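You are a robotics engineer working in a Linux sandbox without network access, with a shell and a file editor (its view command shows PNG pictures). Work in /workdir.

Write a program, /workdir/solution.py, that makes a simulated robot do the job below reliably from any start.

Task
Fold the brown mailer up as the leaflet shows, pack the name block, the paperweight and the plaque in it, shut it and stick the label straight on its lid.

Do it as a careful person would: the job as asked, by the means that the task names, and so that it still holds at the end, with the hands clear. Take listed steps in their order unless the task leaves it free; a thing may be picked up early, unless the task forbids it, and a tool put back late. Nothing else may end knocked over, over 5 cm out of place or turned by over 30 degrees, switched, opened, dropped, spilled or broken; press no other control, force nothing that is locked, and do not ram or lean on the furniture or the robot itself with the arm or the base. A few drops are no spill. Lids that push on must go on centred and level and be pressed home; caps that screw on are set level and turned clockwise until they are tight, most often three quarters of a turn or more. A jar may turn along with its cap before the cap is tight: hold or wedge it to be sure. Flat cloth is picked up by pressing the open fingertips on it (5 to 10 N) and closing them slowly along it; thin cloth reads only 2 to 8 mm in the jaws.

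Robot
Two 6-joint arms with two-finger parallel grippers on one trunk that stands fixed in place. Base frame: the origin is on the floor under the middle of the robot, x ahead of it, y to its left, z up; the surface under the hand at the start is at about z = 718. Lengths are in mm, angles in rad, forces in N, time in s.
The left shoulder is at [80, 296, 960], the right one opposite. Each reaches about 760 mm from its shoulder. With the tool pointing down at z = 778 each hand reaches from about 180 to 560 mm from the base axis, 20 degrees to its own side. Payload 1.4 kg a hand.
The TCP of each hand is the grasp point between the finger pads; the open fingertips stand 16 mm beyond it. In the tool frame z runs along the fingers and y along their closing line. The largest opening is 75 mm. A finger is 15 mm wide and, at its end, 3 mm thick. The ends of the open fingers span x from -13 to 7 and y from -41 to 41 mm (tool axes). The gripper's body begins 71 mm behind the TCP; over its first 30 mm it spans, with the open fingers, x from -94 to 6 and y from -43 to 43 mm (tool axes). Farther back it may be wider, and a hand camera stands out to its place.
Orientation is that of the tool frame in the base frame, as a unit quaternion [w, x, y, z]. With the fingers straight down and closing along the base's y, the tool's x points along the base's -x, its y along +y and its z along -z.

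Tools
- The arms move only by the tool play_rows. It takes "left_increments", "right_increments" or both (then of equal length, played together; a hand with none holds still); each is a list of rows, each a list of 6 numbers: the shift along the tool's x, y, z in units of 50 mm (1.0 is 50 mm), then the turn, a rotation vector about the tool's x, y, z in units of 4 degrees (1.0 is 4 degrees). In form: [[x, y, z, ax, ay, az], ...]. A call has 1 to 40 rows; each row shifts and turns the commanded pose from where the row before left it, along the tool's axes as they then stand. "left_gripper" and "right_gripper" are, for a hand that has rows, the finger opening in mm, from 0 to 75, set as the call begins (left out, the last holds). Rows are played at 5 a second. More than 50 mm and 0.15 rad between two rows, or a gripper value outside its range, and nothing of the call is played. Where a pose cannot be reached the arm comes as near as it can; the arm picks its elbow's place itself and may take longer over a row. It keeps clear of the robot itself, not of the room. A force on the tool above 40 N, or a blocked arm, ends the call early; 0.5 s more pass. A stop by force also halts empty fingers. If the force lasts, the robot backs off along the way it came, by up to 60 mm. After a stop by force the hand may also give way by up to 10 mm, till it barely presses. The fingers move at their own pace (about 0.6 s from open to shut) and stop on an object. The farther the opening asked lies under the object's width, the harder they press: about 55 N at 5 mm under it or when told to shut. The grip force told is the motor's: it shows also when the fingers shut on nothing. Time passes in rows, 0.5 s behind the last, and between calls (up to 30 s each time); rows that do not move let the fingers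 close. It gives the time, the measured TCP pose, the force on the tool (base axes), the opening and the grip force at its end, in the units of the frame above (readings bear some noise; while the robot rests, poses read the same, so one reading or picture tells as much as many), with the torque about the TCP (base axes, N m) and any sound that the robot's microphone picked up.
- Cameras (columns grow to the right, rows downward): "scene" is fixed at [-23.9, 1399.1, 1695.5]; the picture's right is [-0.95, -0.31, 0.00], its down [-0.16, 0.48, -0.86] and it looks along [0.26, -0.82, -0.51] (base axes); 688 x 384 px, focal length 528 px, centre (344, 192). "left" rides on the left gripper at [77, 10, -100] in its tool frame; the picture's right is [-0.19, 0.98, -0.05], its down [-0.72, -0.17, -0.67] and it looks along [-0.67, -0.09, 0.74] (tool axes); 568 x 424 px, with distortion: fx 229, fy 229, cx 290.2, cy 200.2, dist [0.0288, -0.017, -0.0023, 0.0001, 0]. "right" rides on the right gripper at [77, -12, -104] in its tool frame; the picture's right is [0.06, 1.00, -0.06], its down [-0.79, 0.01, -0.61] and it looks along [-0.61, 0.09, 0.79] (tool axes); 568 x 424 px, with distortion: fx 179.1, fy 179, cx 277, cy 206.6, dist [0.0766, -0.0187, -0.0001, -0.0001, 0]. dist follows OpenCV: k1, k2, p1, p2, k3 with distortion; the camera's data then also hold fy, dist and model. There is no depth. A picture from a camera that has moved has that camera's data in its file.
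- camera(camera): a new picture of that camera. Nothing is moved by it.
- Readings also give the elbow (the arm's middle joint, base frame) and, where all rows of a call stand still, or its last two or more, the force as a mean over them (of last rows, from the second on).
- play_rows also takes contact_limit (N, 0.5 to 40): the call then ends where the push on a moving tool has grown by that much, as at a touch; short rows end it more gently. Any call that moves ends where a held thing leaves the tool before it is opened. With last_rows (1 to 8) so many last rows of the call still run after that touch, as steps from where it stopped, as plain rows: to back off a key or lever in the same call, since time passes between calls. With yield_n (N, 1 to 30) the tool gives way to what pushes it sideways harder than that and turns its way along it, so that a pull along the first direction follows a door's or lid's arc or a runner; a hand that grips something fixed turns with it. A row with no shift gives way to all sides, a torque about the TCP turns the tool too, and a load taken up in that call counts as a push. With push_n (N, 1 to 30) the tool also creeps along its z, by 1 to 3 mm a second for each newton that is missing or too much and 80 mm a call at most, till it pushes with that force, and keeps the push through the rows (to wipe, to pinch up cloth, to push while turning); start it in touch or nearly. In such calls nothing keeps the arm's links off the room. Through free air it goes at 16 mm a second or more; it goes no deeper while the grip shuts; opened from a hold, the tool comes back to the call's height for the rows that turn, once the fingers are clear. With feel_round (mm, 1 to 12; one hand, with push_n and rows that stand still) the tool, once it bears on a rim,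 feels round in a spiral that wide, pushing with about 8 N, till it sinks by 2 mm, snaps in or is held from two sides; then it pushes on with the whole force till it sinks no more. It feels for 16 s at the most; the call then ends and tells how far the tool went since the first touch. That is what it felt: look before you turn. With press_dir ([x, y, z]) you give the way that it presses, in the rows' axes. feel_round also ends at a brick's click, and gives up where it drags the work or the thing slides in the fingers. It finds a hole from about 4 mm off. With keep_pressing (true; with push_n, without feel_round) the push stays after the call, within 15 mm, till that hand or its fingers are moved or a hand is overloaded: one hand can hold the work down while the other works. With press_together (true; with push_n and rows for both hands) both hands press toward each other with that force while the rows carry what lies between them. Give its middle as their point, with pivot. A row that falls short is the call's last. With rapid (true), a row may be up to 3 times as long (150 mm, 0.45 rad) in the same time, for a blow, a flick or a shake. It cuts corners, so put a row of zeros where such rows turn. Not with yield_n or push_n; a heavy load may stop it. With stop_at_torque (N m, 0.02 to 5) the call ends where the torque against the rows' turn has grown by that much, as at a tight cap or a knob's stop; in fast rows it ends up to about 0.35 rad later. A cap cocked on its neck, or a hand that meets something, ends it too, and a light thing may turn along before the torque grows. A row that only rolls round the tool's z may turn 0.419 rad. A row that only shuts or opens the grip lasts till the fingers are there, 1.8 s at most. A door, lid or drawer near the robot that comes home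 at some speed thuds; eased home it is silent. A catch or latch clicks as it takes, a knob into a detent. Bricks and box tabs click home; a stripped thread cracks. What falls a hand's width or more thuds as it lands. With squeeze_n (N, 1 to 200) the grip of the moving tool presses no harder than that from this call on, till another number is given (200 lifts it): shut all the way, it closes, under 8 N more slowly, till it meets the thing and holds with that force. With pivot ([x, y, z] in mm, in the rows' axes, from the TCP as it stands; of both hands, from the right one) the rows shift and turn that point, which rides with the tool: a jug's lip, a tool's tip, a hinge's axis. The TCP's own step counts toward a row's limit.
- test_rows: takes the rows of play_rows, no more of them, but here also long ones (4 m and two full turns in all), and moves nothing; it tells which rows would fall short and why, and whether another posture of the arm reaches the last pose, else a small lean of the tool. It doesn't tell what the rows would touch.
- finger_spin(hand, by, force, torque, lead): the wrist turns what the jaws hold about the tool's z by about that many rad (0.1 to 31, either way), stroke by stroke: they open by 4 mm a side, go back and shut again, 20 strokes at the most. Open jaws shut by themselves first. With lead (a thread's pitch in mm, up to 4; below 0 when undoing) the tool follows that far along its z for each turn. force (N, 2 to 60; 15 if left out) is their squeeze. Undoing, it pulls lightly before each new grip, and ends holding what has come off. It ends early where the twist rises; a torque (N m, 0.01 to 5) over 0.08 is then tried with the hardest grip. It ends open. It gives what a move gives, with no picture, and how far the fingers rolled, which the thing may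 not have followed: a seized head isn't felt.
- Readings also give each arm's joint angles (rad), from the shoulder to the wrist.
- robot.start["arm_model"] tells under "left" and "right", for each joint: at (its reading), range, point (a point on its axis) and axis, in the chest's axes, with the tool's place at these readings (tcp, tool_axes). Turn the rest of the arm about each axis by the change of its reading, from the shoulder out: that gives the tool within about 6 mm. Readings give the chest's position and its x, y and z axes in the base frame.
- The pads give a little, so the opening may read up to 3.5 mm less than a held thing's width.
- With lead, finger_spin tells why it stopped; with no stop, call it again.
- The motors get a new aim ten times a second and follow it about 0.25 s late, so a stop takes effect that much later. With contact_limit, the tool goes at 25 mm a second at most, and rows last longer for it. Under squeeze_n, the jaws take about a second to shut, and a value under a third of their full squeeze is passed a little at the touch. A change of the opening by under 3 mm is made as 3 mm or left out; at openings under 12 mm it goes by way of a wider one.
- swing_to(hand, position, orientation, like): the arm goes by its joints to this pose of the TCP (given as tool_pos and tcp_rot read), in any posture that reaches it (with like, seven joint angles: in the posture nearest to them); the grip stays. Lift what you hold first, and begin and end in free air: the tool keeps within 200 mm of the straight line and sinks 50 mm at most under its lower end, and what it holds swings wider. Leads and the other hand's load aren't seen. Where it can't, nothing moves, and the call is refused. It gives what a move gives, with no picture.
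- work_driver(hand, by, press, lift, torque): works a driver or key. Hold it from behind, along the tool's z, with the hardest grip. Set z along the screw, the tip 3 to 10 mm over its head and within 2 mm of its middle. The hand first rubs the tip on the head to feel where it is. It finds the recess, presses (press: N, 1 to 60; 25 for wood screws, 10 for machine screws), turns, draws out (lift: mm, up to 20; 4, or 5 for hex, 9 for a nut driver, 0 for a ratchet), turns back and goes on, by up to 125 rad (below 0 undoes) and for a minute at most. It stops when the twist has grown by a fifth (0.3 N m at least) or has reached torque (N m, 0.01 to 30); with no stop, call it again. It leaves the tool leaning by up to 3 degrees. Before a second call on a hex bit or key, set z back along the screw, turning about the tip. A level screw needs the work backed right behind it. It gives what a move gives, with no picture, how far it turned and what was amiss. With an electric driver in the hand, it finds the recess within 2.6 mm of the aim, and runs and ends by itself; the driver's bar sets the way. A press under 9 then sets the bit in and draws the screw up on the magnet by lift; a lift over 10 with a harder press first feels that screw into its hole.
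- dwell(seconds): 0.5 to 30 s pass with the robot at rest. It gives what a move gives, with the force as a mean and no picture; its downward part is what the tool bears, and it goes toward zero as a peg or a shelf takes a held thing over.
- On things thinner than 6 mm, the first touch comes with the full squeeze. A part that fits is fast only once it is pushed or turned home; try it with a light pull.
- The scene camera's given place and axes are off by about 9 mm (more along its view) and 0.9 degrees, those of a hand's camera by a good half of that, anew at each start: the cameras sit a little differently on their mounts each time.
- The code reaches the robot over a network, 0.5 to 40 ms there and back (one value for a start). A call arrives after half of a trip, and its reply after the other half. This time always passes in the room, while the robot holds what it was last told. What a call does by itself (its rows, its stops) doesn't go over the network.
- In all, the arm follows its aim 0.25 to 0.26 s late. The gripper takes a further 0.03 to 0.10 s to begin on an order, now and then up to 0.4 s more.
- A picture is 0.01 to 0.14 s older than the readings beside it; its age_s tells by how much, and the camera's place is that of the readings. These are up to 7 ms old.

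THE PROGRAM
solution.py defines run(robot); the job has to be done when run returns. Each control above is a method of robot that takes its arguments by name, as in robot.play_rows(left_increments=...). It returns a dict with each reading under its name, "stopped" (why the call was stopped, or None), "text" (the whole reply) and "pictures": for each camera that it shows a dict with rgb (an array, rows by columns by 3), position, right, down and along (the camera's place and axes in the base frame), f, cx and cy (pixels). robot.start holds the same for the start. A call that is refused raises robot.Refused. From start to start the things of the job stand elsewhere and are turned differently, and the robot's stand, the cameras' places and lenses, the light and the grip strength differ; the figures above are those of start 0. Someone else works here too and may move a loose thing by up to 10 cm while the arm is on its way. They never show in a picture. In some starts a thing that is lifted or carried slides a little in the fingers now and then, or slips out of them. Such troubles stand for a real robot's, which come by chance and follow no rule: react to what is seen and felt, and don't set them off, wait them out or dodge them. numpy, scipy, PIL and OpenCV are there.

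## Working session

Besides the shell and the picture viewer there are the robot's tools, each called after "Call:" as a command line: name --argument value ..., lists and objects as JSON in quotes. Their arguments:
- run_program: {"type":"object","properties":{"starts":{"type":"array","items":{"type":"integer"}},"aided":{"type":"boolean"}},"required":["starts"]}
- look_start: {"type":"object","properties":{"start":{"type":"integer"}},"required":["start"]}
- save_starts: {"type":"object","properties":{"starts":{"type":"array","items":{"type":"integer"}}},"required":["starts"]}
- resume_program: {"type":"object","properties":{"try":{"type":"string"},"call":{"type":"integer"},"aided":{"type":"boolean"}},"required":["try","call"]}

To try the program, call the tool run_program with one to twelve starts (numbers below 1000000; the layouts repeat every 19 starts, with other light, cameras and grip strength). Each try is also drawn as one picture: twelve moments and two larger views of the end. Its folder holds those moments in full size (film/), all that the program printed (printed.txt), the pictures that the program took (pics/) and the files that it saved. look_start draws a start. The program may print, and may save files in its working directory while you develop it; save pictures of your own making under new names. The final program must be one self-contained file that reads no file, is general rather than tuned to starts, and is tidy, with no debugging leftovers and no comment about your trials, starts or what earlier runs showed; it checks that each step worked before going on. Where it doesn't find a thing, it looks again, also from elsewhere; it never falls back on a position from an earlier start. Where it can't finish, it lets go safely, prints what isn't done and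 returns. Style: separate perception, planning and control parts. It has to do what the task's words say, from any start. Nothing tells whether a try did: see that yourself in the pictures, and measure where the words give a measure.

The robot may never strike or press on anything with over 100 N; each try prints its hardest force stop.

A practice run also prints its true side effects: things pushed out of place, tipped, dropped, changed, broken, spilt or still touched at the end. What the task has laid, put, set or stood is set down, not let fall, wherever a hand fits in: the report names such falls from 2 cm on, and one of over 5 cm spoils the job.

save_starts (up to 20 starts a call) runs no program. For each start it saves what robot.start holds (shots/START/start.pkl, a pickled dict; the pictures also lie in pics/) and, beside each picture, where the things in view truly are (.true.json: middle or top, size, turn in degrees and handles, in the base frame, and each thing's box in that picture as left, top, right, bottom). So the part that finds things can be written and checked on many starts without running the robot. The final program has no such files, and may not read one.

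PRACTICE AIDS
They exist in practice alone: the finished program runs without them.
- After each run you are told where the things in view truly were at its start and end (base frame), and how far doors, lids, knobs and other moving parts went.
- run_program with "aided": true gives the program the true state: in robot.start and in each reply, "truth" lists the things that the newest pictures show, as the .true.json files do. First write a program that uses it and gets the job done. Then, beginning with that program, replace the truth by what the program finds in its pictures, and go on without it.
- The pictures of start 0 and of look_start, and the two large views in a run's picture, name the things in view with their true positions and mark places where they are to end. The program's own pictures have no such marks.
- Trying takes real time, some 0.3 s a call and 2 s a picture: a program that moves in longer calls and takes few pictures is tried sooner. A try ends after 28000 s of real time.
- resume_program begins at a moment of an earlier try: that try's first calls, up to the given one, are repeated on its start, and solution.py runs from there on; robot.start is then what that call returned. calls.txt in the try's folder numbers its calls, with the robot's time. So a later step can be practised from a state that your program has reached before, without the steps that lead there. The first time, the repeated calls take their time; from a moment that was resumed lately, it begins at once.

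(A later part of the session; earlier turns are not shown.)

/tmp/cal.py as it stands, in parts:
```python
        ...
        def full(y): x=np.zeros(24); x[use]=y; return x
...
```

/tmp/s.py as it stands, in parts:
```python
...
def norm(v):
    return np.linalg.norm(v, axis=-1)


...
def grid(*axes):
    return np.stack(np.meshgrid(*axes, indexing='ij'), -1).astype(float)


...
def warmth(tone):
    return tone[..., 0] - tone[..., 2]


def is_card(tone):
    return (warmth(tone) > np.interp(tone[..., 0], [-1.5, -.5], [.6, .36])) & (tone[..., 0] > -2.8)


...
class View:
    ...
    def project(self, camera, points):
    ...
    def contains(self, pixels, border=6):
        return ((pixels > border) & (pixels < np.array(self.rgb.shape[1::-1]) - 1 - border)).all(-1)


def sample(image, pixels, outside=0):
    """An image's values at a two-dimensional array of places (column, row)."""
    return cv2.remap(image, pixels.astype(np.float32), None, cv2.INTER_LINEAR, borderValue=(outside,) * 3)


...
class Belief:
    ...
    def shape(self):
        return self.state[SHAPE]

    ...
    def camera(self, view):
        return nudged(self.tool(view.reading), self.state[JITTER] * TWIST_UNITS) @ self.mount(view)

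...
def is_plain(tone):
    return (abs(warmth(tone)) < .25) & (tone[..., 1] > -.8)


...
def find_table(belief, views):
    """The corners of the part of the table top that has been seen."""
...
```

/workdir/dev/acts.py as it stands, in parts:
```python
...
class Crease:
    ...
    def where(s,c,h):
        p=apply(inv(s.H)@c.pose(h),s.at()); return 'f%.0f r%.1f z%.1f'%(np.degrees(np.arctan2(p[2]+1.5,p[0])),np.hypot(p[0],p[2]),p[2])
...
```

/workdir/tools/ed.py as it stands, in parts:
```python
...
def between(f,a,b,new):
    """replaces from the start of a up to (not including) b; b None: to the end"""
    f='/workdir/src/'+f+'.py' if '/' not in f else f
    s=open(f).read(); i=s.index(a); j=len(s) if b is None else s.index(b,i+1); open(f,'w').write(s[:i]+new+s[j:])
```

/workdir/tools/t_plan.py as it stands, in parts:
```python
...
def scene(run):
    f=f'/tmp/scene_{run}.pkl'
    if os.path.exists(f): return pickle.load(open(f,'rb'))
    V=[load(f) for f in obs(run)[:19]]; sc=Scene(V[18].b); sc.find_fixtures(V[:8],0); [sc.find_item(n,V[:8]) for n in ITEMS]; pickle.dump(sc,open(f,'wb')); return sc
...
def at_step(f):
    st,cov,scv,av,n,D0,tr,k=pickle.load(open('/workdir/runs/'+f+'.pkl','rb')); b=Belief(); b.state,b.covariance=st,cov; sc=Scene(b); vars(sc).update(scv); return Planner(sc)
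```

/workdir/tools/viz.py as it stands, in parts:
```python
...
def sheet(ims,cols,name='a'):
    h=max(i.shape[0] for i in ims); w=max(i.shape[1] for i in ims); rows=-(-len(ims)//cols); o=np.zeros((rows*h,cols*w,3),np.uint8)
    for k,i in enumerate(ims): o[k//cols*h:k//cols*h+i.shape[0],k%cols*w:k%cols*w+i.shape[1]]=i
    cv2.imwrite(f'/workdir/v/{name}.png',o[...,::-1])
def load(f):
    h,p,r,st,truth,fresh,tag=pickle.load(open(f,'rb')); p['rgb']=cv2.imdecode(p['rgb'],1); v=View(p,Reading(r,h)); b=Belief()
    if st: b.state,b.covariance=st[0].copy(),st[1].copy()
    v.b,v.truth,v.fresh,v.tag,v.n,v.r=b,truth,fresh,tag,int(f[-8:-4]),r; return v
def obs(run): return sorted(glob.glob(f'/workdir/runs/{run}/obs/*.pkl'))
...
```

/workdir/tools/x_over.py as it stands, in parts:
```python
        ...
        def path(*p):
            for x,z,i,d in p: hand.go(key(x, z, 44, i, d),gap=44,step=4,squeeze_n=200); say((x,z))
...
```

```bash
cd /workdir && cat src/loads.py src/steps.py; cat tools/ed.py tools/s.sh tools/full.py
```

```text
from folds import *

# ======================================================================================================
# Control: what a hand does with an item or the label, in that thing's frame or the mailer's
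# ======================================================================================================

Grasp = namedtuple('Grasp', 'key width toward')
TIP_HEIGHT = 3
LABEL_SPOT = np.array([20, 0, 54.5])


def item_grasp(name, toward, camera, tilt, end=0, lean=0):
    """A grasp in the middle of an item, or near one of its ends (1 or -1)."""
    width, length = (abs(heading(azimuth)) @ ITEMS[name].size for azimuth in (toward, toward + 90))
    point = end * (length / 2 - 10) * heading(toward + 90) + (TIP_HEIGHT + abs(tilt) / 15 + abs(lean) / 2) * Z
    return Grasp(at(point, across(toward, lean, camera, tilt)), width, toward)


def pick_up(hand, grasp):
    touching = raised(grasp.key, -TIP_HEIGHT)
    hand.reach(raised(grasp.key, 50), min(grasp.width + 28, 75))
    hand.look()
    hand.go(raised(grasp.key, 24))
    hand.look()
    touch(hand, touching, 6)
    hand.expect(hand.miss()[2] < 9, 'a finger came down on something')
    hand.go(touching, grasp.key)
    hand.grip(200, 12, grasp.width + 8)
    hand.go(raised(grasp.key, 25), step=12)


def set_down(hand, grasp, spot, lean):
    """With a lean, the item comes down on one edge and tips flat as the fingers open."""
    edge = spot + grasp.width / 2 * heading(grasp.toward)
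    key = Key(about(edge, heading(grasp.toward + 90), lean) @ shift(*spot) @ grasp.key.pose)
    above = Key(shift(*(64 * Z + lean * heading(grasp.toward) if spot[2] else 25 * Z)) @ key.pose)
    hand.reach(above)
    hand.go(raised(key, 16), step=15)
    touch(hand, key, 4)
    hand.expect(norm(hand.miss()) < 22, 'the thing does not go down')
    hand.go(key)
    hand.expect(hand.holds(), 'the thing has slipped from the fingers')
    hand.release(grasp.width + 12)
    hand.go(above)


def label_key(y, z, slope, swing, camera):
    """A key at the label's near end, with a finger above it and one below."""
    return at((0, y, z), turn(0, -slope * DEG) @ turn(2, swing * DEG) @ axes(Y, camera * X))


def peel_label(hand, swing, camera, slope):
    """Raises the label's free end to the slope of the fingers, pinches it, and draws it off."""
    key = label_key(-27, -2, slope, swing, camera)
    before = Key(shift(26 * np.tan(swing * DEG), -26, 5) @ key.pose)
    hand.reach(raised(before, 30), 22)
    hand.look()
    hand.go(before, key, Key(shift(*15 * np.sin(slope * DEG) * turn(0, -slope * DEG) @ Z) @ key.pose), step=8, hold=1)
    hand.grip(200, -2, 3)
    hand.go(*(label_key(y, z, slope + z / 6, swing, camera) for y, z in ((-32, 8), (-39, 20), (-44, 40), (-44, 80))),
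            step=6)


def on_lid(key):
    return Key(shift(*LABEL_SPOT) @ key.pose)


def lay_label(hand, swing, camera, slope):
    """Sets the label's far end on the lid, and lowers its near end in an arc about that."""
    arc = [on_lid(label_key(39 - 67 * np.cos(angle), 67 * np.sin(angle), slope, swing, camera))
           for angle in np.linspace(slope + 3, 5, 6) * DEG]
    hand.reach(raised(arc[0], 22))
    hand.look()
    hand.go(*arc, step=6, hold=1)


def let_label_go(hand, swing, camera, slope):
    first, *others = (on_lid(label_key(y, z, slope, swing, camera))
                      for y, z in ((-25, 12), (-32, 12), (-46, 15), (-55, 18), (-62, 30)))
    hand.go(first, gap=12, hold=3)
    hand.go(*others, step=4)


def press_label(hand, R):
    pin(hand, LABEL_SPOT + 22 * Y, R, 7)


def smooth_label(hand, R):
    hand.reach(at(LABEL_SPOT + 30 * Z, R), 0)
    hand.look()
    for x, y in ((0, 0), (-8, 14), (-18, 30), (18, 30), (8, -14), (18, -30), (-18, -30)):
        key = at(LABEL_SPOT + [x, y, 0], R)
        touch(hand, key, 7)
        hand.go(key, raised(key, 12))
from loads import *

# ======================================================================================================
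# Planning: the steps of the job, and the ways in which each can be done
# ======================================================================================================

Step = namedtuple('Step', 'name subject least result ways needs most', defaults=[(), {}])
Handle = namedtuple('Handle', 'role drag')
# For each item: its spot in the mailer, the closing direction, the lean, and the cameras' sides with tilts.
PACKING = {'name block': ((-20, 24), -90, 20, ((-1, 0), (-1, 15), (1, 15), (1, 30), (-1, 30))),
           'paperweight': ((43, -3), -90, 10, ((1, 0), (1, 15), (-1, 15), (-1, 25))),
           'plaque': ((-22, -17), 0, 0, ((-1, 30), (-1, 38)))}


class Role:
    """What one hand does in a step; risk tells how far that is from the preferred way to do it."""

    def __init__(self, hand, mirror, action, *arguments, risk=0):
        self.hand, self.mirror, self.action, self.arguments, self.risk = hand, mirror, action, arguments, risk

    def act(self, actor):
        self.action(actor, *self.arguments)


def roles(hand, mirror, action, *choices):
    """An action with every combination of its arguments, which are listed from the preferred one on."""
    return [Role(hand, mirror, action, *(value for _, value in picks), risk=sum(rank for rank, _ in picks))
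            for picks in product(*map(enumerate, choices))]


def risk_of(way):
    return sum(role.risk for role in way)


def wall_ways(action, point, leans, force):
    """One hand works on the front or the back wall while the other pins the floor down."""
    ways = []
    for hand, mirror in product(HANDS, (1, -1)):
        holders = [role for camera in (1, -1) for role in roles(
            OTHER[hand], mirror, pin, [point], [across(-90, lean, camera, tilt) for lean, tilt in leans], [force])]
        ways += product(roles(hand, mirror, action, (0, 15, 30)), holders)
    return ways


def side_steps(hand):
    """The steps for the side of the mailer that this hand has before it."""
    mirror, other = -SIDE[hand], OTHER[hand]
    pinning = [(25, 0)], [leaning(toward, lean, toward) for toward, lean in (
        (-15, 35), (-35, 35), (0, 35), (-15, 22), (-50, 25))], [16], [50]
    on_floor = roles(other, -mirror, pin, *pinning)
    on_front = roles(other, -mirror, grip_wall, [(50, -53.5, 27)], [leaning(0, lean, 0) for lean in (45, 35, 55)], [9])
    upright = roles(other, -mirror, pin_upright, (20, 10), *pinning) if hand == 'right' else on_floor

    def step(name, least, result, action, choices, holders, subject=None):
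        least, result = ({f'{hand} {part}': angle for part, angle in folds.items()} for folds in (least, result))
        return Step(name.format(hand), subject, least, result, list(product(roles(hand, mirror, action, *choices),
                                                                            holders)))

    rolling = step('roll the {} side in', {'outer': 85, 'inner': 85},
                   dict.fromkeys(('outer', 'top', 'inner', 'front ear', 'back ear'), 90),
                   fold_side, ((0, 15), (28, 20)), upright, 'tabs')
    rolling.result.update(front=90, back=90)
    bending = step('bend the {} wing', {'wing': 44}, {'wing': 55}, bend_wing, [(50, 65)], on_front)
    crimping = step('crimp the {} wing', {'wing': 84}, {'wing': 92}, crimp_wing, [(65, 55)], on_front)
    return ([step(f'fold the {{}} {end} ear', {f'{end} ear': 66}, {f'{end} ear': 85}, fold_ear,
                  ([end], [leaning(toward, 49, camera + roll) for roll in (0, 20)]), on_floor)
             for end, toward, camera in (('front', -10, -125), ('back', -30, -133))],
            [step('raise the {} side', {'outer': 22}, {'outer': 38}, raise_side, ((0, 15), (50, 44, 38)), on_floor)],
            [rolling], [bending, crimping._replace(needs=[bending])])


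def packing_step(name):
    spot, toward, lean, styles = PACKING[name]
    return Step(f'pack the {name}', name, {}, {},
                [(Role(hand, 1, set_down, item_grasp(name, toward, *style), np.r_[spot, HALF_CARD], lean),)
                 for hand, style in product(HANDS, styles)])


def packers_of(name):
    return [role for role, in packing_step(name).ways]


def parking_roles(name):
    """The roles that can put an item aside, from the surest on."""
    towards = (90, 0) if ITEMS[name].size[0] < 60 else [90]
    ends = (0, 1, -1) if ITEMS[name].corner_count == 4 else [0]
    return sorted((Role(hand, 1, set_down, item_grasp(name, toward, 1, tilt, end, lean), np.zeros(3), 0,
                        risk=abs(tilt) / 15 + 5 * abs(end) + abs(lean))
                   for hand, toward, tilt, end, lean in product(
                       HANDS, towards, (0, 20, 32, 40, 47, 55, -12, -28), ends, (0, 10, -10))),
                  key=lambda role: role.risk)


def label_hold(role):
    """The hand, swing and camera side with which a role holds the label."""
    return role.hand, *role.arguments[:2]


def label_steps(peelings):
    def pressers(hand, action):
        return [Role(hand, 1, action, leaning(toward, lean, toward))
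                for lean, toward in product((30, 45), 90 + SIDE[hand] * np.array([90, 55, 120]))]

    layers = [Role(hand, 1, lay_label, swing, camera, slope, risk=(abs(swing) + slope) / 10)
              for (hand, swing, camera), slope in product(peelings, (42, 52))]
    holders = {hand: pressers(OTHER[hand], press_label) for hand in HANDS}
    return [Step('stick the label on', 'label', {}, {},
                 [(holder, layer) for layer in layers for holder in holders[layer.hand]]),
            Step('press the label down', 'glue', {}, {},
                 [(role,) for hand in HANDS for role in pressers(hand, smooth_label)])]


def job_steps(peelings):
    """All steps in their order, given the roles by which the label can be had from its feeder."""
    walls = [Step('pry the front wall up', None, {'front': 11}, {'front': 20},
                  wall_ways(pry_front, (40, 30), list(product((-20, -8), (0, 20))), 22)),
             Step('fold the back wall', None, {'back': 68},
                  {'back': 85, 'lid': -18, 'right back ear': -12, 'left back ear': -12},
                  wall_ways(fold_back, (10, -38), list(product([16], (0, 15, 30))), 20)),
             Step('fold the front wall', None, {'front': 72},
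                  {'front': 85, 'right front ear': -16, 'left front ear': -16},
                  wall_ways(fold_front, (40, 14), list(product((0, -6, 6), (20, 35, 50))), 18))]
    ears, outsides, insides, wings = (right + left for right, left in zip(side_steps('right'), side_steps('left')))
    tuck_ways = [way for hand in HANDS for way in product(
        roles(hand, -SIDE[hand], bend_tuck, (45, 60)),
        roles(OTHER[hand], SIDE[hand], grip_wall, [(50, -53.5, 27)], [leaning(0, lean, 0) for lean in (45, 55)], [9]))]
    flaps = [*wings, Step('bend the tuck flap', None, {'tuck': 45}, {'tuck': 58, 'lid': -10}, tuck_ways,
                          most={'lid': 36})]
    return [*walls, *ears, *outsides, *insides, *map(packing_step, PACKING), *flaps,
            Step('shut the lid', None, {'lid': 85}, {'lid': 92, 'tuck': 88},
                 [(role,) for hand in HANDS for role in roles(hand, -SIDE[hand], shut_lid, (15, 30))], flaps),
            *label_steps(peelings)]


def handles(angles):
    """The holds by which one hand can move the mailer; drag tells how hard they make it to turn on the spot."""
    def pressing(point, towards, drag, gap=75):
        return [Handle(role, drag) for hand, mirror in product(HANDS, (1, -1)) for role in roles(
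            hand, mirror, pin, [point], [leaning(toward, lean, toward) for lean in (12, 32) for toward in towards],
            [19], [gap])]

    if angles['lid'] > 60:
        return pressing((0, 0, 55), (0, -45, -90, 45), 350)
    if angles['front'] > 60:
        return [Handle(role, 0) for hand, mirror in product(HANDS, (1, -1)) for role in roles(
            hand, mirror, grip_wall, [apply(panel_frame('front', angles), (30, -81, 0))],
            [across(-90, 92 - angles['front'], 1, tilt) for tilt in (0, 20, 40)], [0])]
    y, gap = (-10, 60) if angles['back'] > 40 else (0, 64)
    holds = pressing((176, y), (0, 25, -25, 180), 110, gap) + pressing((115, y * 1.4), (0, 25, -25, 180), 120, gap)
    if angles['back'] + angles['lid'] < 5:
        holds += pressing((0, 81), (90, 65, -65, -90), 250) + pressing((0, 236), (90, 70, -70, -90), 180)
        holds += pressing((0, 0), (0, 45, -45), 350)
    return holds
def sub(f,a,b,n=1):
    f='/workdir/src/'+f+'.py' if '/' not in f else f
    s=open(f).read(); assert a in s,(f,a); open(f,'w').write(s.replace(a,b) if n==0 else s.replace(a,b,n))
def between(f,a,b,new):
    """replaces from the start of a up to (not including) b; b None: to the end"""
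    f='/workdir/src/'+f+'.py' if '/' not in f else f
    s=open(f).read(); i=s.index(a); j=len(s) if b is None else s.index(b,i+1); open(f,'w').write(s[:i]+new+s[j:])
for r in runs/$1_start*; do echo "== $r"; grep -E "^!!|^>" $r/log.txt | grep -vE "click|leant|limit at 4[01] N|held thing left the tool;" | cut -c1-130; tail -1 $r/log.txt | sed -E 's/ \. / /g; s/!([0-9]+) [a-z][^0-9!]*/!/g; s/(DONE|STOP[^[]*) \[.* (nam\[)/\1 \2/' | cut -c1-300; done
import sys; sys.path.insert(0,'/workdir/tools')
from devjob import main
def run(robot): main(robot,most=3)
```

```bash
cd /workdir && cat src/planner.py; cat /tmp/t.py; cat tools/viz.py
```

```text
from steps import *

# ======================================================================================================
# Planning: where the mailer has to lie for each step, and how it gets there
# ======================================================================================================

PLACES = grid(np.arange(220, 561, 20), np.arange(-260, 321, 20), np.arange(-180, 180, 10))
PLACE_STEP, PLACE_UNITS = PLACES[1, 1, 1] - PLACES[0, 0, 0], np.array([1, 1, 200 * DEG])
NEIGHBOURS = grid(*[(-1, 0, 1)] * 3)
STRIDES = norm(NEIGHBOURS * PLACE_STEP * PLACE_UNITS)
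LID_ACTIONS = fold_back, bend_wing, crimp_wing, bend_tuck, shut_lid
AMPLE, MOVE_COST, NEVER = 20, 200, 1e6


class Ghost:
    """Stands in for a hand, and only notes where an action would take it."""

    def __init__(self, angles):
        self.angles, self.track, self.gap = angles, [], 0

    def reach(self, key, gap=None):
        self.go(key, gap=gap)

    def go(self, *keys, gap=None, **_):
        self.gap = self.gap if gap is None else gap
        self.track += [(key, self.gap) for key in keys]

    def grip(self, *_):
        self.gap = 0

    def miss(self):
        return np.zeros(3)

    def __getattr__(self, _):
        return lambda *_: None


def rehearse(role, angles):
    """The keys of a role that differ enough to need a check each, with the fingers' gap; the last one first."""
    ghost = Ghost(angles if role.mirror > 0 else swap_sides(angles))
    role.act(ghost)
    traits = np.array([np.r_[apply(key.pose, [fingertip(), -WRIST_TO_TCP]).ravel(), 4 * key.force, gap]
                       for key, gap in ghost.track])
    chosen = [len(traits) - 1]
    while (distance := norm(traits[:, None] - traits[chosen]).min(1)).max() > 35:
        chosen.append(distance.argmax())
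    return [ghost.track[i] for i in chosen]


def open_lid(angles):
    """The lid with its flaps as solids in the mailer's frame, while it stands up."""
    if angles.get('back', 0) < 60 or angles['lid'] > 60:
        return []
    return [panel for name, panel in zip(NAMES, panel_solids(np.eye(4), angles)) if hangs_on(name, 'lid')]


def nearest_cell(place):
    offsets = PLACES - place
    offsets[..., 2] = wrap(offsets[..., 2])
    return np.unravel_index(norm(offsets * PLACE_UNITS).argmin(), PLACES.shape[:3])


def descend(start, cost, toll):
    """The path of places along which the cost falls most steeply."""
    cell, moves = nearest_cell(start), NEIGHBOURS.reshape(-1, 3).astype(int)
    path = [np.r_[PLACES[cell][:2], start[2] + wrap(PLACES[cell][2] - start[2])]]
    while True:
        around = (cell + moves) % cost.shape
        onward = (cost + toll)[tuple(around.T)] + STRIDES.ravel()
        if onward.min() > cost[cell] + .01:
            break
        cell = tuple(around[onward.argmin()])
        path.append(path[-1] + moves[onward.argmin()] * PLACE_STEP)
    path = np.array([start, *path[1:-1], path[-1]])
    path[1:-1] = (path[:-2] + path[1:-1] + path[2:]) / 3
    return resample(path, norm(np.diff(path, axis=0) * PLACE_UNITS), 12)


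def alike(name, places):
    """For each place of an item, those that can't be told from it."""
    return places[..., None, :] + np.outer(np.arange(0, 360, 180 if ITEMS[name].corner_count == 4 else 20), Z)


class Planner:
    def __init__(self, scene):
        self.scene, self.belief = scene, scene.belief
        self.known_maps = {}

    def role_ease(self, role, angles, origins, solids=None):
        """The room to spare (mm; below 0: impossible) for a role at many origins, and its postures there."""
        ease, postures, orders = np.full(len(origins), float(AMPLE)), [], []
        for key, gap in rehearse(role, angles):
            live, (q, asked) = ease > 0, np.zeros((2, len(origins), 6))
            T, force = placed(key, origins[live], role.mirror)
            q[live], margin = inverse(role.hand, T)
            asked[live] = loaded(role.hand, q[live], force) - self.belief.joint_errors(role.hand)
            margin = np.minimum(margin, np.minimum(asked - LIMITS[0], LIMITS[1] - asked)[live].min(-1) - .03)
            tips = apply(T, [fingertip()])[:, 0]
            borne = np.where(tips[:, 2] < self.belief.table + 5, self.scene.over_table(tips) - 8 - gap / 2, AMPLE)
            ease[live] = np.min([ease[live], 150 * margin, borne], 0)
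            postures.append((q, gap))
            orders.append(asked)
        lid = [] if role.action in LID_ACTIONS else open_lid(angles)
        for (q, gap), asked in zip(postures, orders):
            live = ease > 0
            centres, radii = balls(role.hand, q[live], gap)
            above = (centres[..., 2] - radii)[:, 2 * len(FINGER_BALLS):].min(-1) - self.belief.table
            ease[live] = np.min([ease[live], clearance(centres, radii, solids or self.scene.fixtures()) - 5, 3 * above,
                                 clearance(*balls(role.hand, asked[live], gap), TRUNK) - 6,
                                 clearance(apply(np.linalg.inv(origins[live]), centres), radii, lid) + 10], 0)
        return ease, postures

    def way_eases(self, ways, angles, origins, enough=np.inf):
        """The room to spare for each way (one role, or a worker and a holder) at each origin."""
        known = {role: self.role_ease(role, angles, origins) for role in {role for way in ways for role in way}}
        eases = np.array([np.min([known[role][0] for role in way], 0) for way in ways])
        served = np.zeros(len(origins), bool)
        for ease, (worker, *holders) in zip(eases, ways):
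            ease[served] = 0
            for holder, (q, gap) in product(holders, known[worker][1]):
                live, (held, held_gap) = ease > 0, known[holder][1][0]
                if live.any():
                    distance = apart(balls(worker.hand, q[live], gap), balls(holder.hand, held[live], held_gap))
                    ease[live] = np.minimum(ease[live], 3 * distance)
            served |= ease > enough
        return eases

    def best_way(self, ways, tried):
        """The easiest way as things stand now, or None; ways that have been tried count for less."""
        eases = self.way_eases(ways, self.belief.angles, self.belief.box[None])[:, 0]
        merit = np.where(eases > 0, np.minimum(eases, 6 + eases / 10) - [risk_of(way) + 2 * tried[way] for way in ways], -NEVER)
        return ways[merit.argmax()] if eases.max() > 0 else None

    def mailer_rim(self, places, angles):
        points = folded(panel_frames(np.eye(4), angles), EDGE_PANEL, EDGE_POINT)[EDGE_BEYOND < 0]
        return apply(level(places, self.belief.box[2, 3]), points[::4])

    def maps(self, step, angles):
        """For all places: the mailer's distance from fixtures and from falling, and the step's least risk."""
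        if step.name not in self.known_maps:
            boxes = level(PLACES, self.belief.box[2, 3])
            room = np.minimum(clearance(self.mailer_rim(PLACES, angles), 0, self.scene.fixtures()),
                              self.scene.over_table(apply(boxes, corners(np.array([150, 90, 0])))).min(-1))
            ways, risk = sorted(step.ways, key=risk_of), np.full(room.shape, NEVER)
            eases = self.way_eases(ways, angles, boxes[room > 10], 6).T
            risks = [risk_of(way) for way in ways] + 8 * (6 - eases).clip(0)
            risk[room > 10] = np.where(eases > 1, risks, NEVER).min(1)
            self.known_maps[step.name] = room, risk
        return self.known_maps[step.name]

    def itinerary(self, steps):
        """Paths for the mailer: one to a place that suits the first step, then those that later steps need."""
        angles, stages = self.belief.angles, []
        self.known_maps.pop(steps[0].name, None)
        for step in steps:
            stages.append((*self.maps(step, angles), MOVE_COST * (5 if angles['lid'] > 60 else 1)))
            angles = {**angles, **step.result}
        if stages[0][1].min() == NEVER:
            raise Setback(f'there is no room to {steps[0].name}')
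        rim_points = self.mailer_rim(PLACES, self.belief.angles)
        crowding = sum(clearance(rim_points, 0, [item]) < 15 for item in self.scene.item_solids())
        ahead, tables = np.zeros(PLACES.shape[:3]), []
        for room, risk, move_cost in reversed(stages):
            doubt = 1 - ndimage.uniform_filter((risk < 12) * 1., 3, mode=('constant', 'constant', 'wrap'))
            there = ahead + 20 * risk + 300 * doubt + 2 * np.clip(35 - room, 0, None)
            toll = 25 * crowding + 10 * np.clip(20 - room, 0, None) + 1
            toll[[0, -1]] = toll[:, [0, -1]] = NEVER
            via = there
            for _ in range(40):
                via = np.minimum(via, ndimage.grey_erosion(via + toll, structure=-STRIDES, mode='wrap'))
            ahead = np.minimum(there, via + move_cost) - there.min()
            tables.insert(0, (via, toll, there > via + move_cost))
        place, paths = self.belief.state[PLACE], []
        for cost, toll, worth_moving in tables:
            if not paths or worth_moving[nearest_cell(place)]:
                paths.append(descend(place, cost, toll))
                place = paths[-1][-1]
        return paths

    def best_handle(self, path, tried, busy):
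        """The number and role of the hold that gets the mailer farthest along a path, and that part of it."""
        boxes, angles = level(path, self.belief.box[2, 3]), self.belief.angles
        options = []
        for number, handle in enumerate(handles(angles)):
            ease = self.role_ease(handle.role, angles, boxes)[0]
            count = np.r_[ease > 3, False].argmin()
            if count > 1 and handle.role.hand not in busy:
                tips = placed(rehearse(handle.role, angles)[0][0], boxes[:count], handle.role.mirror).pose[:, :3, 3]
                twist = handle.drag * abs(np.diff(path[:count, 2])) * DEG
                grip = np.minimum(1, (norm(np.diff(tips, axis=0)) + 1) / (twist + 1)).sum()
                options.append((grip * .6 ** tried[number] + ease[:count].min() / AMPLE, number, handle, count))
        if not options:
            raise Setback('neither hand can move the mailer')
        _, number, handle, count = max(options, key=lambda option: option[0])
        return number, handle.role, path[:count]

    def items_in_the_way(self, way, path):
        """The loose things that the hands or the mailer would touch."""
        angles, boxes = self.belief.angles, level(path, self.belief.box[2, 3])
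        swept = [balls(role.hand, q, gap) for role in way for q, gap in self.role_ease(role, angles, boxes)[1]]
        names = []
        for name, item in zip(self.scene.items, self.scene.item_solids()):
            distances = clearance(self.mailer_rim(path, angles), 0, [item])
            if distances.min() < min(distances[0] - 5, 8) or min(clearance(*arm, [item]).min() for arm in swept) < 5:
                names.append(name)
        return names

    def pick_eases(self, name, putter, places):
        """The room to spare for taking or leaving an item at some places, held as a role that sets it down."""
        solids = (self.scene.fixtures() + self.scene.item_solids(but=name)
                  + [panel for panel in panel_solids(self.belief.box, self.belief.angles)
                     if panel[0][2, 3] > self.belief.table + 8])
        origins = level(places.reshape(-1, 3), self.belief.table)
        picker = Role(putter.hand, 1, pick_up, putter.arguments[0])
        return self.role_ease(picker, {}, origins, solids)[0].reshape(places.shape[:-1])

    def best_pick(self, name, putters):
        """Of some roles that set an item down, the one for which it is easiest to get, and its place; or None."""
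        places = alike(name, self.scene.items[name])
        eases = np.array([self.pick_eases(name, putter, places) for putter in putters])
        putter, place = np.unravel_index(eases.argmax(), eases.shape)
        return (putters[putter], places[place]) if eases.max() > 1 else None

    def distance_from_mailer(self, spots, places):
        shadow = folded(panel_frames(np.eye(4), self.belief.angles), FACE_PANEL, FACE_POINT)[::3]
        return spatial.KDTree(apply(level(places, 0), shadow)[..., :2].reshape(-1, 2)).query(spots[:, :2])[0]

    def best_parking(self, name, packers, paths):
        """A role that puts an item aside, and the places from and to which it takes it; or None.

        The new place is clear of the first path; if it can be, also of the others, and handy for a packer."""
        spots = self.scene.spots(25)
        spots = np.c_[spots, np.full(len(spots), self.belief.table + 10)]
        others = self.scene.fixtures() + self.scene.item_solids(but=name)
        spots = spots[np.min([self.scene.over_table(spots), clearance(spots[:, None], 0, others),
                              self.distance_from_mailer(spots, paths[0])], 0) > 55]
        places = spots[:, None] * [1, 1, 0] + np.outer(np.arange(0, 360, 20), Z)
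        starts = alike(name, self.scene.items[name])
        handy = np.max([self.pick_eases(name, packer, places) for packer in packers], 0).clip(0, 12)
        handy = np.max([np.roll(handy, round(yaw / 20), 1) for yaw in (starts - starts[0])[:, 2]], 0)
        merit = (self.distance_from_mailer(spots, np.vstack(paths))[:, None].clip(0, 170) + 6 * handy
                 + clearance(spots[:, None], 0, others)[:, None].clip(0, 120) / 2
                 - norm((places - starts[0])[..., :2]) / 10)
        options = []
        for putter in parking_roles(name):
            taking = self.pick_eases(name, putter, starts)
            if taking.max() > 1 and (leaving := self.pick_eases(name, putter, places)).max(initial=0) > 6:
                worth = np.where(leaving > 6, merit + 2 * leaving, -NEVER) + 5 * taking.max() - 10 * putter.risk
                options.append((worth.max(), putter, starts[taking.argmax()], places.reshape(-1, 3)[worth.argmax()]))
            if len(options) == 8:
                break
        return max(options, key=lambda option: option[0])[1:] if options else None

    def peelings(self):
        """For each hand, swing and camera side that allow it, the role that takes the label off its feeder."""
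        origin, solids = self.scene.label_frame[None], self.scene.fixtures(False)
        eases = {role: self.role_ease(role, {}, origin, solids)[0][0] for hand in HANDS
                 for role in roles(hand, 1, peel_label, (0, 20, -20, 35, 45), (1, -1), (27, 17, 37, 47, 55))}
        enough = np.clip(max(eases.values()) - 2, 0, 8)
        return {label_hold(role): role for role in reversed(eases) if eases[role] > enough}
import sys; sys.path.insert(0,'/workdir/tools')
from t_plan import *
ims=[]
for run in sys.argv[1:]:
    f=sorted(glob.glob(f'/workdir/runs/{run}/at*.pkl'),key=lambda f:int(f.split('at')[-1][:-4]))[0]; P=at_step(f[14:-4]); b=P.belief; n=int(f.split('at')[-1][:-4])
    V=[load(f) for f in obs(run) if int(f[-8:-4])<=n]
    g=grid(900-3.5*np.arange(300),800-3.5*np.arange(460),[b.table]).reshape(-1,3); C=[]
    for v in V:
        px,ok=v.project(b.camera(v),g); c=np.full((len(g),3),np.nan,np.float32); p=px[ok].astype(int); c[ok]=v.rgb[p[:,1],p[:,0]]; C.append(c)
    im=np.nan_to_num(np.nanmedian(C,0)).reshape(300,460,3).astype(np.uint8).copy(); t=P.scene.table
    cv2.polylines(im,[np.c_[(800-t[:,1])/3.5,(900-t[:,0])/3.5].astype(np.int32)],True,(255,0,0)); ims.append(im)
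sheet(ims,3)
import sys,pickle,glob,time,json; sys.path.insert(0,'/workdir/src')
from belief import *
np.set_printoptions(precision=1,suppress=True,linewidth=200)
def layout(i):
    T={}
    for f in glob.glob(f'/workdir/shots/{i}/**/*.true.json',recursive=True):
        d=json.load(open(f)); d=d if isinstance(d,list) else d.get('things',d)
        for t in d: T[t['name']]=t
    return T
def draw(b,v,k=1.,text='',all=False):
    im=cv2.resize(v.rgb.astype(np.uint8),None,fx=k,fy=k,interpolation=cv2.INTER_CUBIC)
    e=outline(v,b.camera(v),panel_frames(b.box,b.angles))
    for p,o in zip(e.pixel,e.on_card): 
        x,y=np.round((p+.5)*k-.5).astype(int); im[y:y+2,x:x+2]=(255,0,0) if o else (0,0,255)
    im=np.ascontiguousarray(im[::-1,::-1]); cv2.putText(im,text,(3,16),0,.55,(255,0,0),2); return im
def sheet(ims,cols,name='a'):
    h=max(i.shape[0] for i in ims); w=max(i.shape[1] for i in ims); rows=-(-len(ims)//cols); o=np.zeros((rows*h,cols*w,3),np.uint8)
    for k,i in enumerate(ims): o[k//cols*h:k//cols*h+i.shape[0],k%cols*w:k%cols*w+i.shape[1]]=i
    cv2.imwrite(f'/workdir/v/{name}.png',o[...,::-1])
def load(f):
    h,p,r,st,truth,fresh,tag=pickle.load(open(f,'rb')); p['rgb']=cv2.imdecode(p['rgb'],1); v=View(p,Reading(r,h)); b=Belief()
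    if st: b.state,b.covariance=st[0].copy(),st[1].copy()
    v.b,v.truth,v.fresh,v.tag,v.n,v.r=b,truth,fresh,tag,int(f[-8:-4]),r; return v
def obs(run): return sorted(glob.glob(f'/workdir/runs/{run}/obs/*.pkl'))
SURVEYS=[d.split('/')[-1] for d in sorted(glob.glob('/workdir/runs/08[01]_start*'))]
def true_frame(t): return level([*t['centre'][:2],t['yaw']],t['centre'][2])
def gauge(b,truth): return b.box@inv(true_frame(truth['brown mailer']))
```

```bash
cd /workdir && export OMP_NUM_THREADS=1 && ls runs | tail -45 | tr '\n' ' '; sed -i 's/px,ok=v.project(b.camera(v),g);/px=v.project(b.camera(v),g); ok=v.contains(px);/' /tmp/t.py && python /tmp/t.py 131_start85 131_start90 131_start92 131_start89 131_start104 131_start116; cat src/sight.py; cat tools/t_plan.py
```

```text
109_start58 110_start58 111_start58 112_start58 113_start58 114_start58 115_start58 116_start58 117_start58 118_start58 119_start58 120_start58 121_start58 122_start58 123_start58 124_start58 125_start58 126_start58 127_start58 127_start63 127_start64 127_start67 127_start68 127_start70 128_start76 128_start78 128_start79 128_start80 128_start81 128_start84 129_start66 129_start69 129_start71 129_start72 129_start73 129_start74 129_start75 129_start97 130_start97 131_start104 131_start116 131_start85 131_start89 131_start90 131_start92 from mailer import *

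# ======================================================================================================
# Perception: single pictures
# ======================================================================================================


def linear(rgb):
    """Undoes, roughly, the way in which the cameras compress bright colours."""
    return -np.log(1 - (np.clip(rgb, 0, 255) + 6) / 296)


def warmth(tone):
    return tone[..., 0] - tone[..., 2]


def is_card(tone):
    return (warmth(tone) > np.interp(tone[..., 0], [-1.5, -.5], [.6, .36])) & (tone[..., 0] > -2.8)


def is_dark(tone):
    return (tone.mean(-1) < -1.3) & ~is_card(tone)


class View:
    """A hand camera's picture; a colour's tone is its logarithm relative to the table's colour."""

    def __init__(self, picture, reading):
        self.reading, self.hand = reading, reading.hand
        self.rgb = np.asarray(picture['rgb'], np.float32)
        self.focal = np.array([picture['f'], picture.get('fy', picture['f'])])
        self.centre = np.array([picture['cx'], picture['cy']])
        self.distortion = np.array(picture.get('dist', np.zeros(5)), float)
        R = Rotation.from_matrix(np.column_stack([picture[k] for k in ('right', 'down', 'along')]))
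        self.mount = inv(reading.pose) @ frame(R.as_matrix(), picture['position'])
        smooth = cv2.GaussianBlur(self.rgb, (0, 0), .8)
        self.white = linear(np.median(smooth[smooth[..., 2] >= np.percentile(smooth[..., 2], 88)], 0))
        self.tone = self.tone_of(smooth)
        self.card = np.where(is_card(self.tone), 1, np.where(is_dark(self.tone), 0, -1)).astype(np.float32)

    def tone_of(self, rgb):
        return np.log(linear(rgb) / self.white)

    def project(self, camera, points):
        local = apply(inv(camera), points)
        x, y = (local[..., i] / np.maximum(local[..., 2], 5) for i in (0, 1))
        k1, k2, p1, p2, k3 = self.distortion
        r2 = np.minimum(x * x + y * y, 3.2)
        radial = 1 + r2 * (k1 + r2 * (k2 + r2 * k3))
        bent = np.stack([x * radial + 2 * p1 * x * y + p2 * (r2 + 2 * x * x),
                         y * radial + 2 * p2 * x * y + p1 * (r2 + 2 * y * y)], -1)
        return bent * self.focal + self.centre

    def contains(self, pixels, border=6):
        return ((pixels > border) & (pixels < np.array(self.rgb.shape[1::-1]) - 1 - border)).all(-1)


def sample(image, pixels, outside=0):
    """An image's values at a two-dimensional array of places (column, row)."""
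    return cv2.remap(image, pixels.astype(np.float32), None, cv2.INTER_LINEAR, borderValue=(outside,) * 3)


def square_to(along, outward):
    """Unit vectors in a picture, at right angles to the first ones and on the side of the second."""
    across = unit(along)[:, ::-1] * [1, -1]
    return across * np.sign(dot(outward, across))[:, None]


def find_edges(view, pixels, normals, widths, reach, half=4):
    """Seeks along each normal for a face, a darker cut side of the given width, and a background.

    Gives the offsets tried, the misfit at each, and the tones on the near and the far side."""
    steps = np.arange(-reach - half, reach + half + .01, .5)
    line = pixels[:, None] + normals[:, None] * (steps[:, None] + widths[:, None, None] / 2)
    along = (normals[:, ::-1] * [-1, 1])[:, None]
    profile = np.mean([sample(view.rgb, line + k * along) for k in (-1, 0, 1)], 0)
    x = np.linspace(-half, half, 4 * half + 1) + widths[:, None] / 2
    face, beyond = special.ndtr(-x), special.ndtr(x - widths[:, None])
    basis = np.stack([face + .4 * (1 - face - beyond), beyond], 1)
    windows = np.lib.stride_tricks.sliding_window_view(profile, 4 * half + 1, 1)
    colours = windows @ np.linalg.pinv(basis)[:, None]
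    misfit = (((windows - colours @ basis[:, None]) ** 2).mean((2, 3)) + 2) / (windows.var(3).mean(2) + 2)
    return steps[2 * half:-2 * half], misfit, view.tone_of(colours[..., 0]), view.tone_of(colours[..., 1])


def best_edges(offsets, misfit, allowed):
    """The offset of the best allowed edge on each line, and whether it is a clear one."""
    best = np.where(allowed, misfit, 9).argmin(1)
    lines, inner = np.arange(len(best)), np.clip(best, 1, len(offsets) - 2)
    before, here, after = (misfit[lines, inner + k] for k in (-1, 0, 1))
    between = np.clip(.5 * (before - after) / np.maximum(before - 2 * here + after, 1e-9), -1, 1)
    return offsets[inner] + between / 2, (best == inner) & allowed[lines, best] & (here < .3)


def find_fingertip(view, mount, side):
    """The pixel of a finger's end, where it stands out against a bright ground."""
    sheet = grid([5], np.arange(-22, 22, .25) + side * (view.reading.gap / 2 + 1), np.arange(-12, 36, .25))
    sheet = sheet[0].swapaxes(0, 1)
    grey = cv2.GaussianBlur(sample(view.rgb, view.project(mount, sheet)).mean(-1), (0, 0), 1)
    dark = np.percentile(grey[:40], 5)
    ground = cv2.morphologyEx(cv2.GaussianBlur(grey, (0, 0), 3), cv2.MORPH_CLOSE, np.ones((1, 101)))
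    parts = ndimage.label(grey < (dark + ground) / 2)[0]
    if np.percentile(ground[60:], 10) < dark + 45 or not parts[20].any():
        return None
    finger = parts == np.bincount(parts[20][parts[20] > 0]).argmax()
    end = np.flatnonzero(finger.sum(1) >= 3).max(initial=0)
    if not 40 < end < len(grey) - 8 or not 8 < finger[end - 12].sum() < 36:
        return None
    rows = np.arange(end - 20, end - 3)
    middle = np.polyfit(rows, [sheet[row, finger[row], 1].mean() for row in rows], 1)
    return view.project(mount, np.array([5, np.polyval(middle, end), sheet[end, 0, 2]]))


def card_depth(frames, eye, points, own):
    """Where the rays to the points first meet another panel, as a share of the way (9: nowhere)."""
    panel_axes = frames[:, :3, :3].transpose(2, 0, 1)
    start, rays = dot(panel_axes, eye - frames[:, :3, 3])[..., None], panel_axes @ (points - eye).T
    share = -start[2] / (rays[2] + 1e-9)
    numbers = np.arange(len(NAMES))[:, None]
    hits = (share > 0) & (panel_at(*start[:2] + rays[:2] * share) == numbers) & (numbers != own)
    return np.where(hits, share, 9).min(0)
import sys,os; sys.path.insert(0,'/workdir/tools')
from viz import *
from planner import *
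def scene(run):
    f=f'/tmp/scene_{run}.pkl'
    if os.path.exists(f): return pickle.load(open(f,'rb'))
    V=[load(f) for f in obs(run)[:19]]; sc=Scene(V[18].b); sc.find_fixtures(V[:8],0); [sc.find_item(n,V[:8]) for n in ITEMS]; pickle.dump(sc,open(f,'wb')); return sc
PX=lambda p:np.c_[(700-p[:,1])/3.5,(900-p[:,0])/3.5].astype(np.int32)
def poly(im,S,c):
    for T,h in S: cv2.polylines(im,[cv2.convexHull(PX(apply(T,grid(*[(-1,1)]*3).reshape(-1,3)*h)))],True,c)
def base(sc):
    im=np.full((240,400,3),255,np.uint8); cv2.polylines(im,[PX(sc.table)],True,(0,0,0)); poly(im,sc.fixtures()+sc.item_solids(),(90,90,90)); return im
I=lambda p:np.round(p).astype(int).tolist()
if __name__=='__main__':
  ims=[]
  for run in ((SURVEYS+['082_start46'])[int(sys.argv[1])::2] if len(sys.argv[1])==1 else [r for r in SURVEYS if r[-2:] in sys.argv[1:]]):
    sc=scene(run); b=sc.belief; P=Planner(sc); pe=P.peelings(); S=job_steps(pe); im=base(sc); t=time.time(); o=run[4:]+f' peel{len(pe)}'; cols=iter([(255,0,0),(0,160,0),(0,0,255),(200,0,200)]*5)
    def dots(c):
        for p in PX(apply(b.box,folded(panel_frames(np.eye(4),b.angles),EDGE_PANEL,EDGE_POINT)[EDGE_BEYOND<0])): im[p[1]:p[1]+1,p[0]:p[0]+1]=c
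    def park(n,later,paths):
        global o
        pk=P.best_parking(n,later,paths or [b.state[PLACE][None]])
        if pk is None:
            o+=f' ({n[:3]} blocked)'
            for m in sorted(sc.items,key=lambda m:norm((sc.items[m]-sc.items[n])[:2]))[1:]:
                k=P.best_parking(m,opts(packing_step(m).ways),paths or [b.state[PLACE][None]])
                if k: sc.items[m]=k[2]
                pk=P.best_parking(n,later,paths or [b.state[PLACE][None]])
                if pk: break
            else: raise Setback('unreachable')
        sc.items[n]=pk[2]; o+=f' {n[:2]}'; poly(im,sc.item_solids(),(0,200,200))
    opts=lambda ways:[r for r, in ways]
    dots((200,150,0))
    try:
      for i,s in enumerate(S):
        for k in range(5):
            w=P.best_way(s.ways,Counter())
            if w: break
            paths=P.itinerary(S[i:]); nn,h,part=P.best_handle(paths[0],Counter(),{}); h=handles(b.angles)[nn]
            for n in P.items_in_the_way([h.role],part): park(n,opts(packing_step(n).ways),paths)
            o+=f' |{i}:{I(part[-1])}'; b.state[PLACE]=part[-1]; dots(next(cols))
        if s.subject in ITEMS:
            e=P.way_eases(s.ways,b.angles,b.box[None])[:,0]; op=opts([w for w,x in zip(s.ways,e) if x>0])
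            if not P.best_pick(s.subject,op): o+=' re'; park(s.subject,op,[]); assert P.best_pick(s.subject,op)
            del sc.items[s.subject]
        else:
            for n in P.items_in_the_way(w,b.state[PLACE][None]): o+=f' s{i}'; park(n,opts(packing_step(n).ways),P.itinerary(S[i:]))
        if s.subject=='label': o+=f' L{w[1].arguments}'
        for n,a in s.result.items(): b.state[FOLDS[HINGES.index(n)]]=a
    except Setback as e: o+=' !!'+str(e)
    print(o.replace(', ',','),round(time.time()-t),flush=True); ims.append(im)
  pickle.dump(ims,open(f'/tmp/ims{sys.argv[1]}.pkl','wb'))
def why(P,role,ang,place,h=None,solids=None):
    o=level(place,P.belief.box[2,3] if h is None else h); out=[]
    for key,gap in rehearse(role,ang):
        T,f=placed(key,o,role.mirror); q,m=inverse(role.hand,T); c,r=balls(role.hand,q,gap); d=clearance(c[:,None],r[:,None],solids or P.scene.fixtures())
        j=np.minimum(q-LIMITS[0],LIMITS[1]-q)
        if m<.1 or d.min()<12: out.append(f'{I(apply(key.pose,fingertip()))} m{m:.2f} j{j.argmin() if j.min()<=m else "S"} c{d.min():.0f} b{d.argmin()}')
    return out
def at_step(f):
    st,cov,scv,av,n,D0,tr,k=pickle.load(open('/workdir/runs/'+f+'.pkl','rb')); b=Belief(); b.state,b.covariance=st,cov; sc=Scene(b); vars(sc).update(scv); return Planner(sc)
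```

View /workdir/v/a.png

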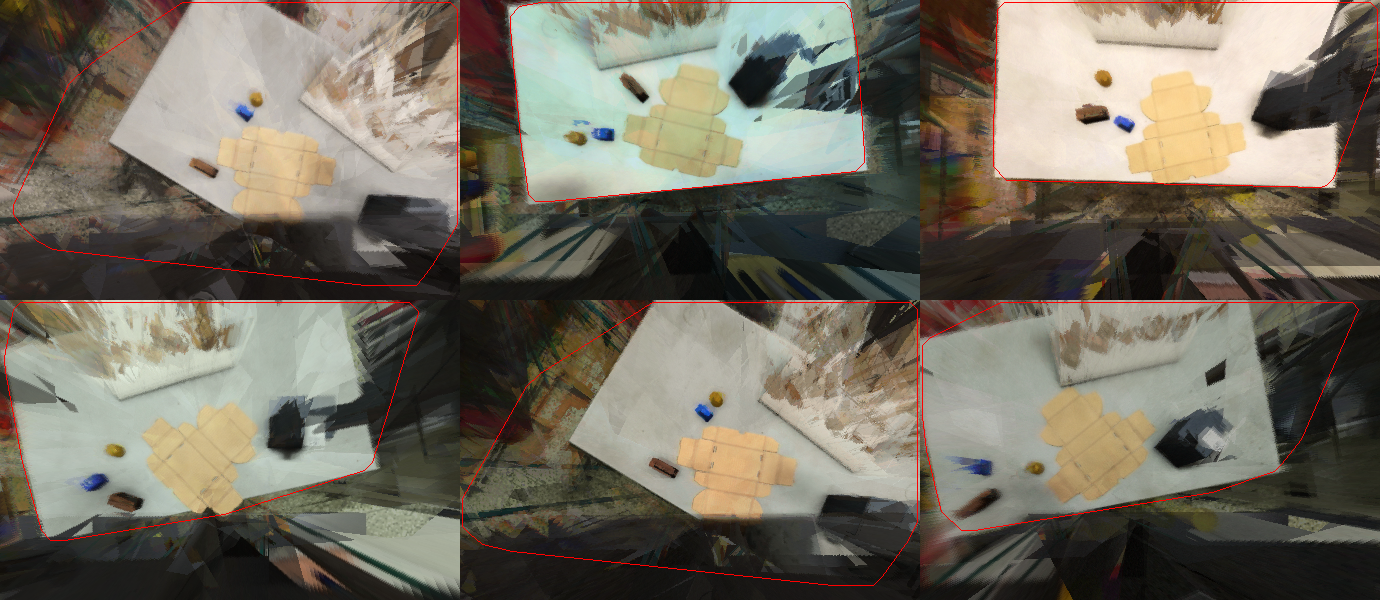

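```bash
cd /workdir && export OMP_NUM_THREADS=1 && cat > /tmp/t2.py <<'E'
import sys; sys.path.insert(0,'/workdir/tools')
from t_plan import *
V=[load(f) for f in obs(sys.argv[1])[:8]]
ims=[]
for v in V:
    tone = cv2.medianBlur(v.tone.astype(np.float32), 5)
    g=(is_plain(tone - .1) | is_card(tone) & (tone[..., 1] > -.8))
    im=v.rgb.astype(np.uint8).copy(); e=g^ndimage.binary_erosion(g); im[e]=(255,0,0); ims.append(cv2.resize(im[::-1,::-1],None,fx=.6,fy=.6,interpolation=cv2.INTER_AREA))
sheet(ims,4)
E
python /tmp/t2.py 131_start85
```

```text
(no output)
```

View /workdir/v/a.png

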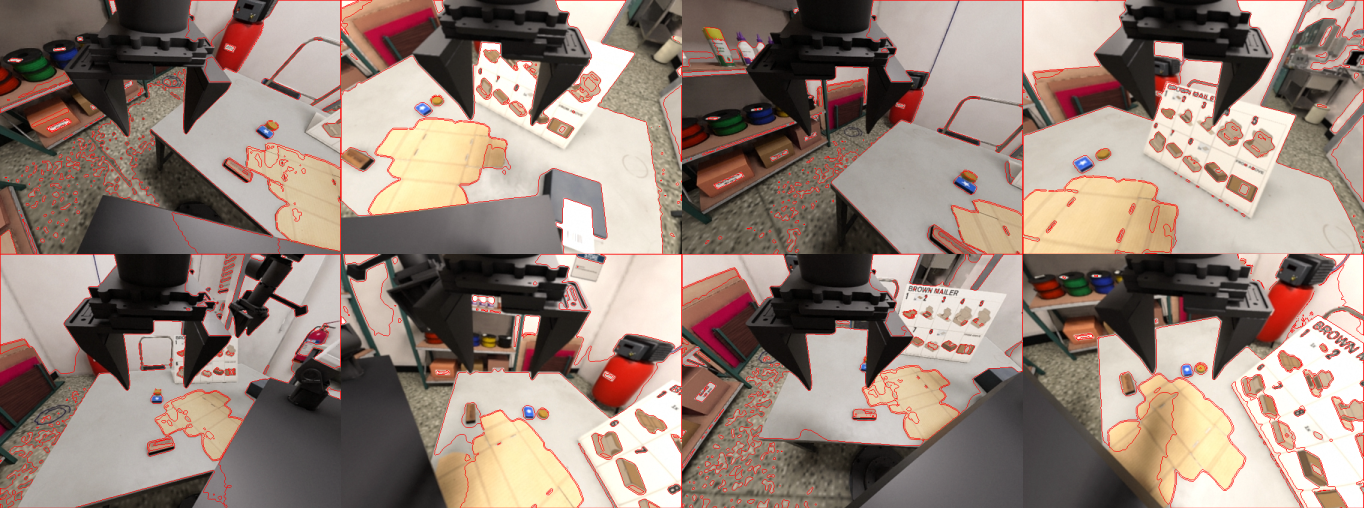

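```bash
cd /workdir && export OMP_NUM_THREADS=1 && cat > /tmp/e.py <<'E'
import sys; sys.path.insert(0,'/workdir/tools')
from ed import *
between('things','def find_table','def fit_rim','''def find_table(belief, views):
    """The corners of the part of the table top that most pictures agree on."""
    cells = grid(np.arange(-100, 900, 8), np.arange(-800, 800, 8), [belief.table])[:, :, 0]
    votes = np.zeros(cells.shape[:2])
    for view in views:
        tone, pixels = cv2.medianBlur(view.tone.astype(np.float32), 5), view.project(belief.camera(view), cells)
        ground = (tone[..., 1] > -.75) & (warmth(tone) > -.25)
        on_ground = ndimage.binary_opening(sample(ground.astype(np.float32), pixels) > .9, iterations=3)
        votes += np.where(on_ground, 1, -.7 * view.contains(pixels))
    seen = ndimage.binary_opening(votes > 1, iterations=2)
    parts = ndimage.label(seen)[0]
    near_mailer = np.bincount(parts[seen], norm(cells[seen] - belief.box[:3, 3]) < 200)
    return cv2.convexHull(cells[parts == near_mailer.argmax(), :2].astype(np.float32))[:, 0]


''')
E
python /tmp/e.py; cat > /tmp/t.py <<'E'
import sys; sys.path.insert(0,'/workdir/tools')
from t_plan import *
import warnings; warnings.simplefilter('ignore')
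ims=[]
for run in sys.argv[1:]:
    F=sorted(glob.glob(f'/workdir/runs/{run}/at*.pkl'),key=lambda f:int(f.split('at')[-1][:-4]))
    if F:
        f=F[0]; P=at_step(f[14:-4]); b=P.belief; n=int(f.split('at')[-1][:-4]); V=[load(f) for f in obs(run) if int(f[-8:-4])<=n][:-12]; old=P.scene.table
    else:
        V=[load(f) for f in obs(run)[:19]]; b=V[18].b; V=V[:8]; old=None
    K=5.5; g=grid(900-K*np.arange(182),800-K*np.arange(290),[b.table]).reshape(-1,3); C=[]
    for v in V:
        px=v.project(b.camera(v),g); ok=v.contains(px); c=np.full((len(g),3),np.nan,np.float32); p=px[ok].astype(int); c[ok]=v.rgb[p[:,1],p[:,0]]; C.append(c)
    im=np.nan_to_num(np.nanmedian(C,0)).reshape(182,290,3).astype(np.uint8).copy()
    for t,c in ((find_table(b,V),(255,0,0)),):
        if t is not None: cv2.polylines(im,[np.c_[(800-t[:,1])/K,(900-t[:,0])/K].astype(np.int32)],True,c)
    cv2.putText(im,f'{run[9:]} L{int(run[9:])%19} n{len(V)}',(3,175),0,.5,(255,255,0),1); ims.append(im)
sheet(ims,5)
E
python /tmp/t.py $(ls runs | grep -E "^(127|128|129|131)_")
```

```text
Traceback (most recent call last):
  File "/tmp/t.py", line 10, in <module>
    V=[load(f) for f in obs(run)[:19]]; b=V[18].b; V=V[:8]; old=None
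                                          ~^^^^
IndexError: list index out of range
```

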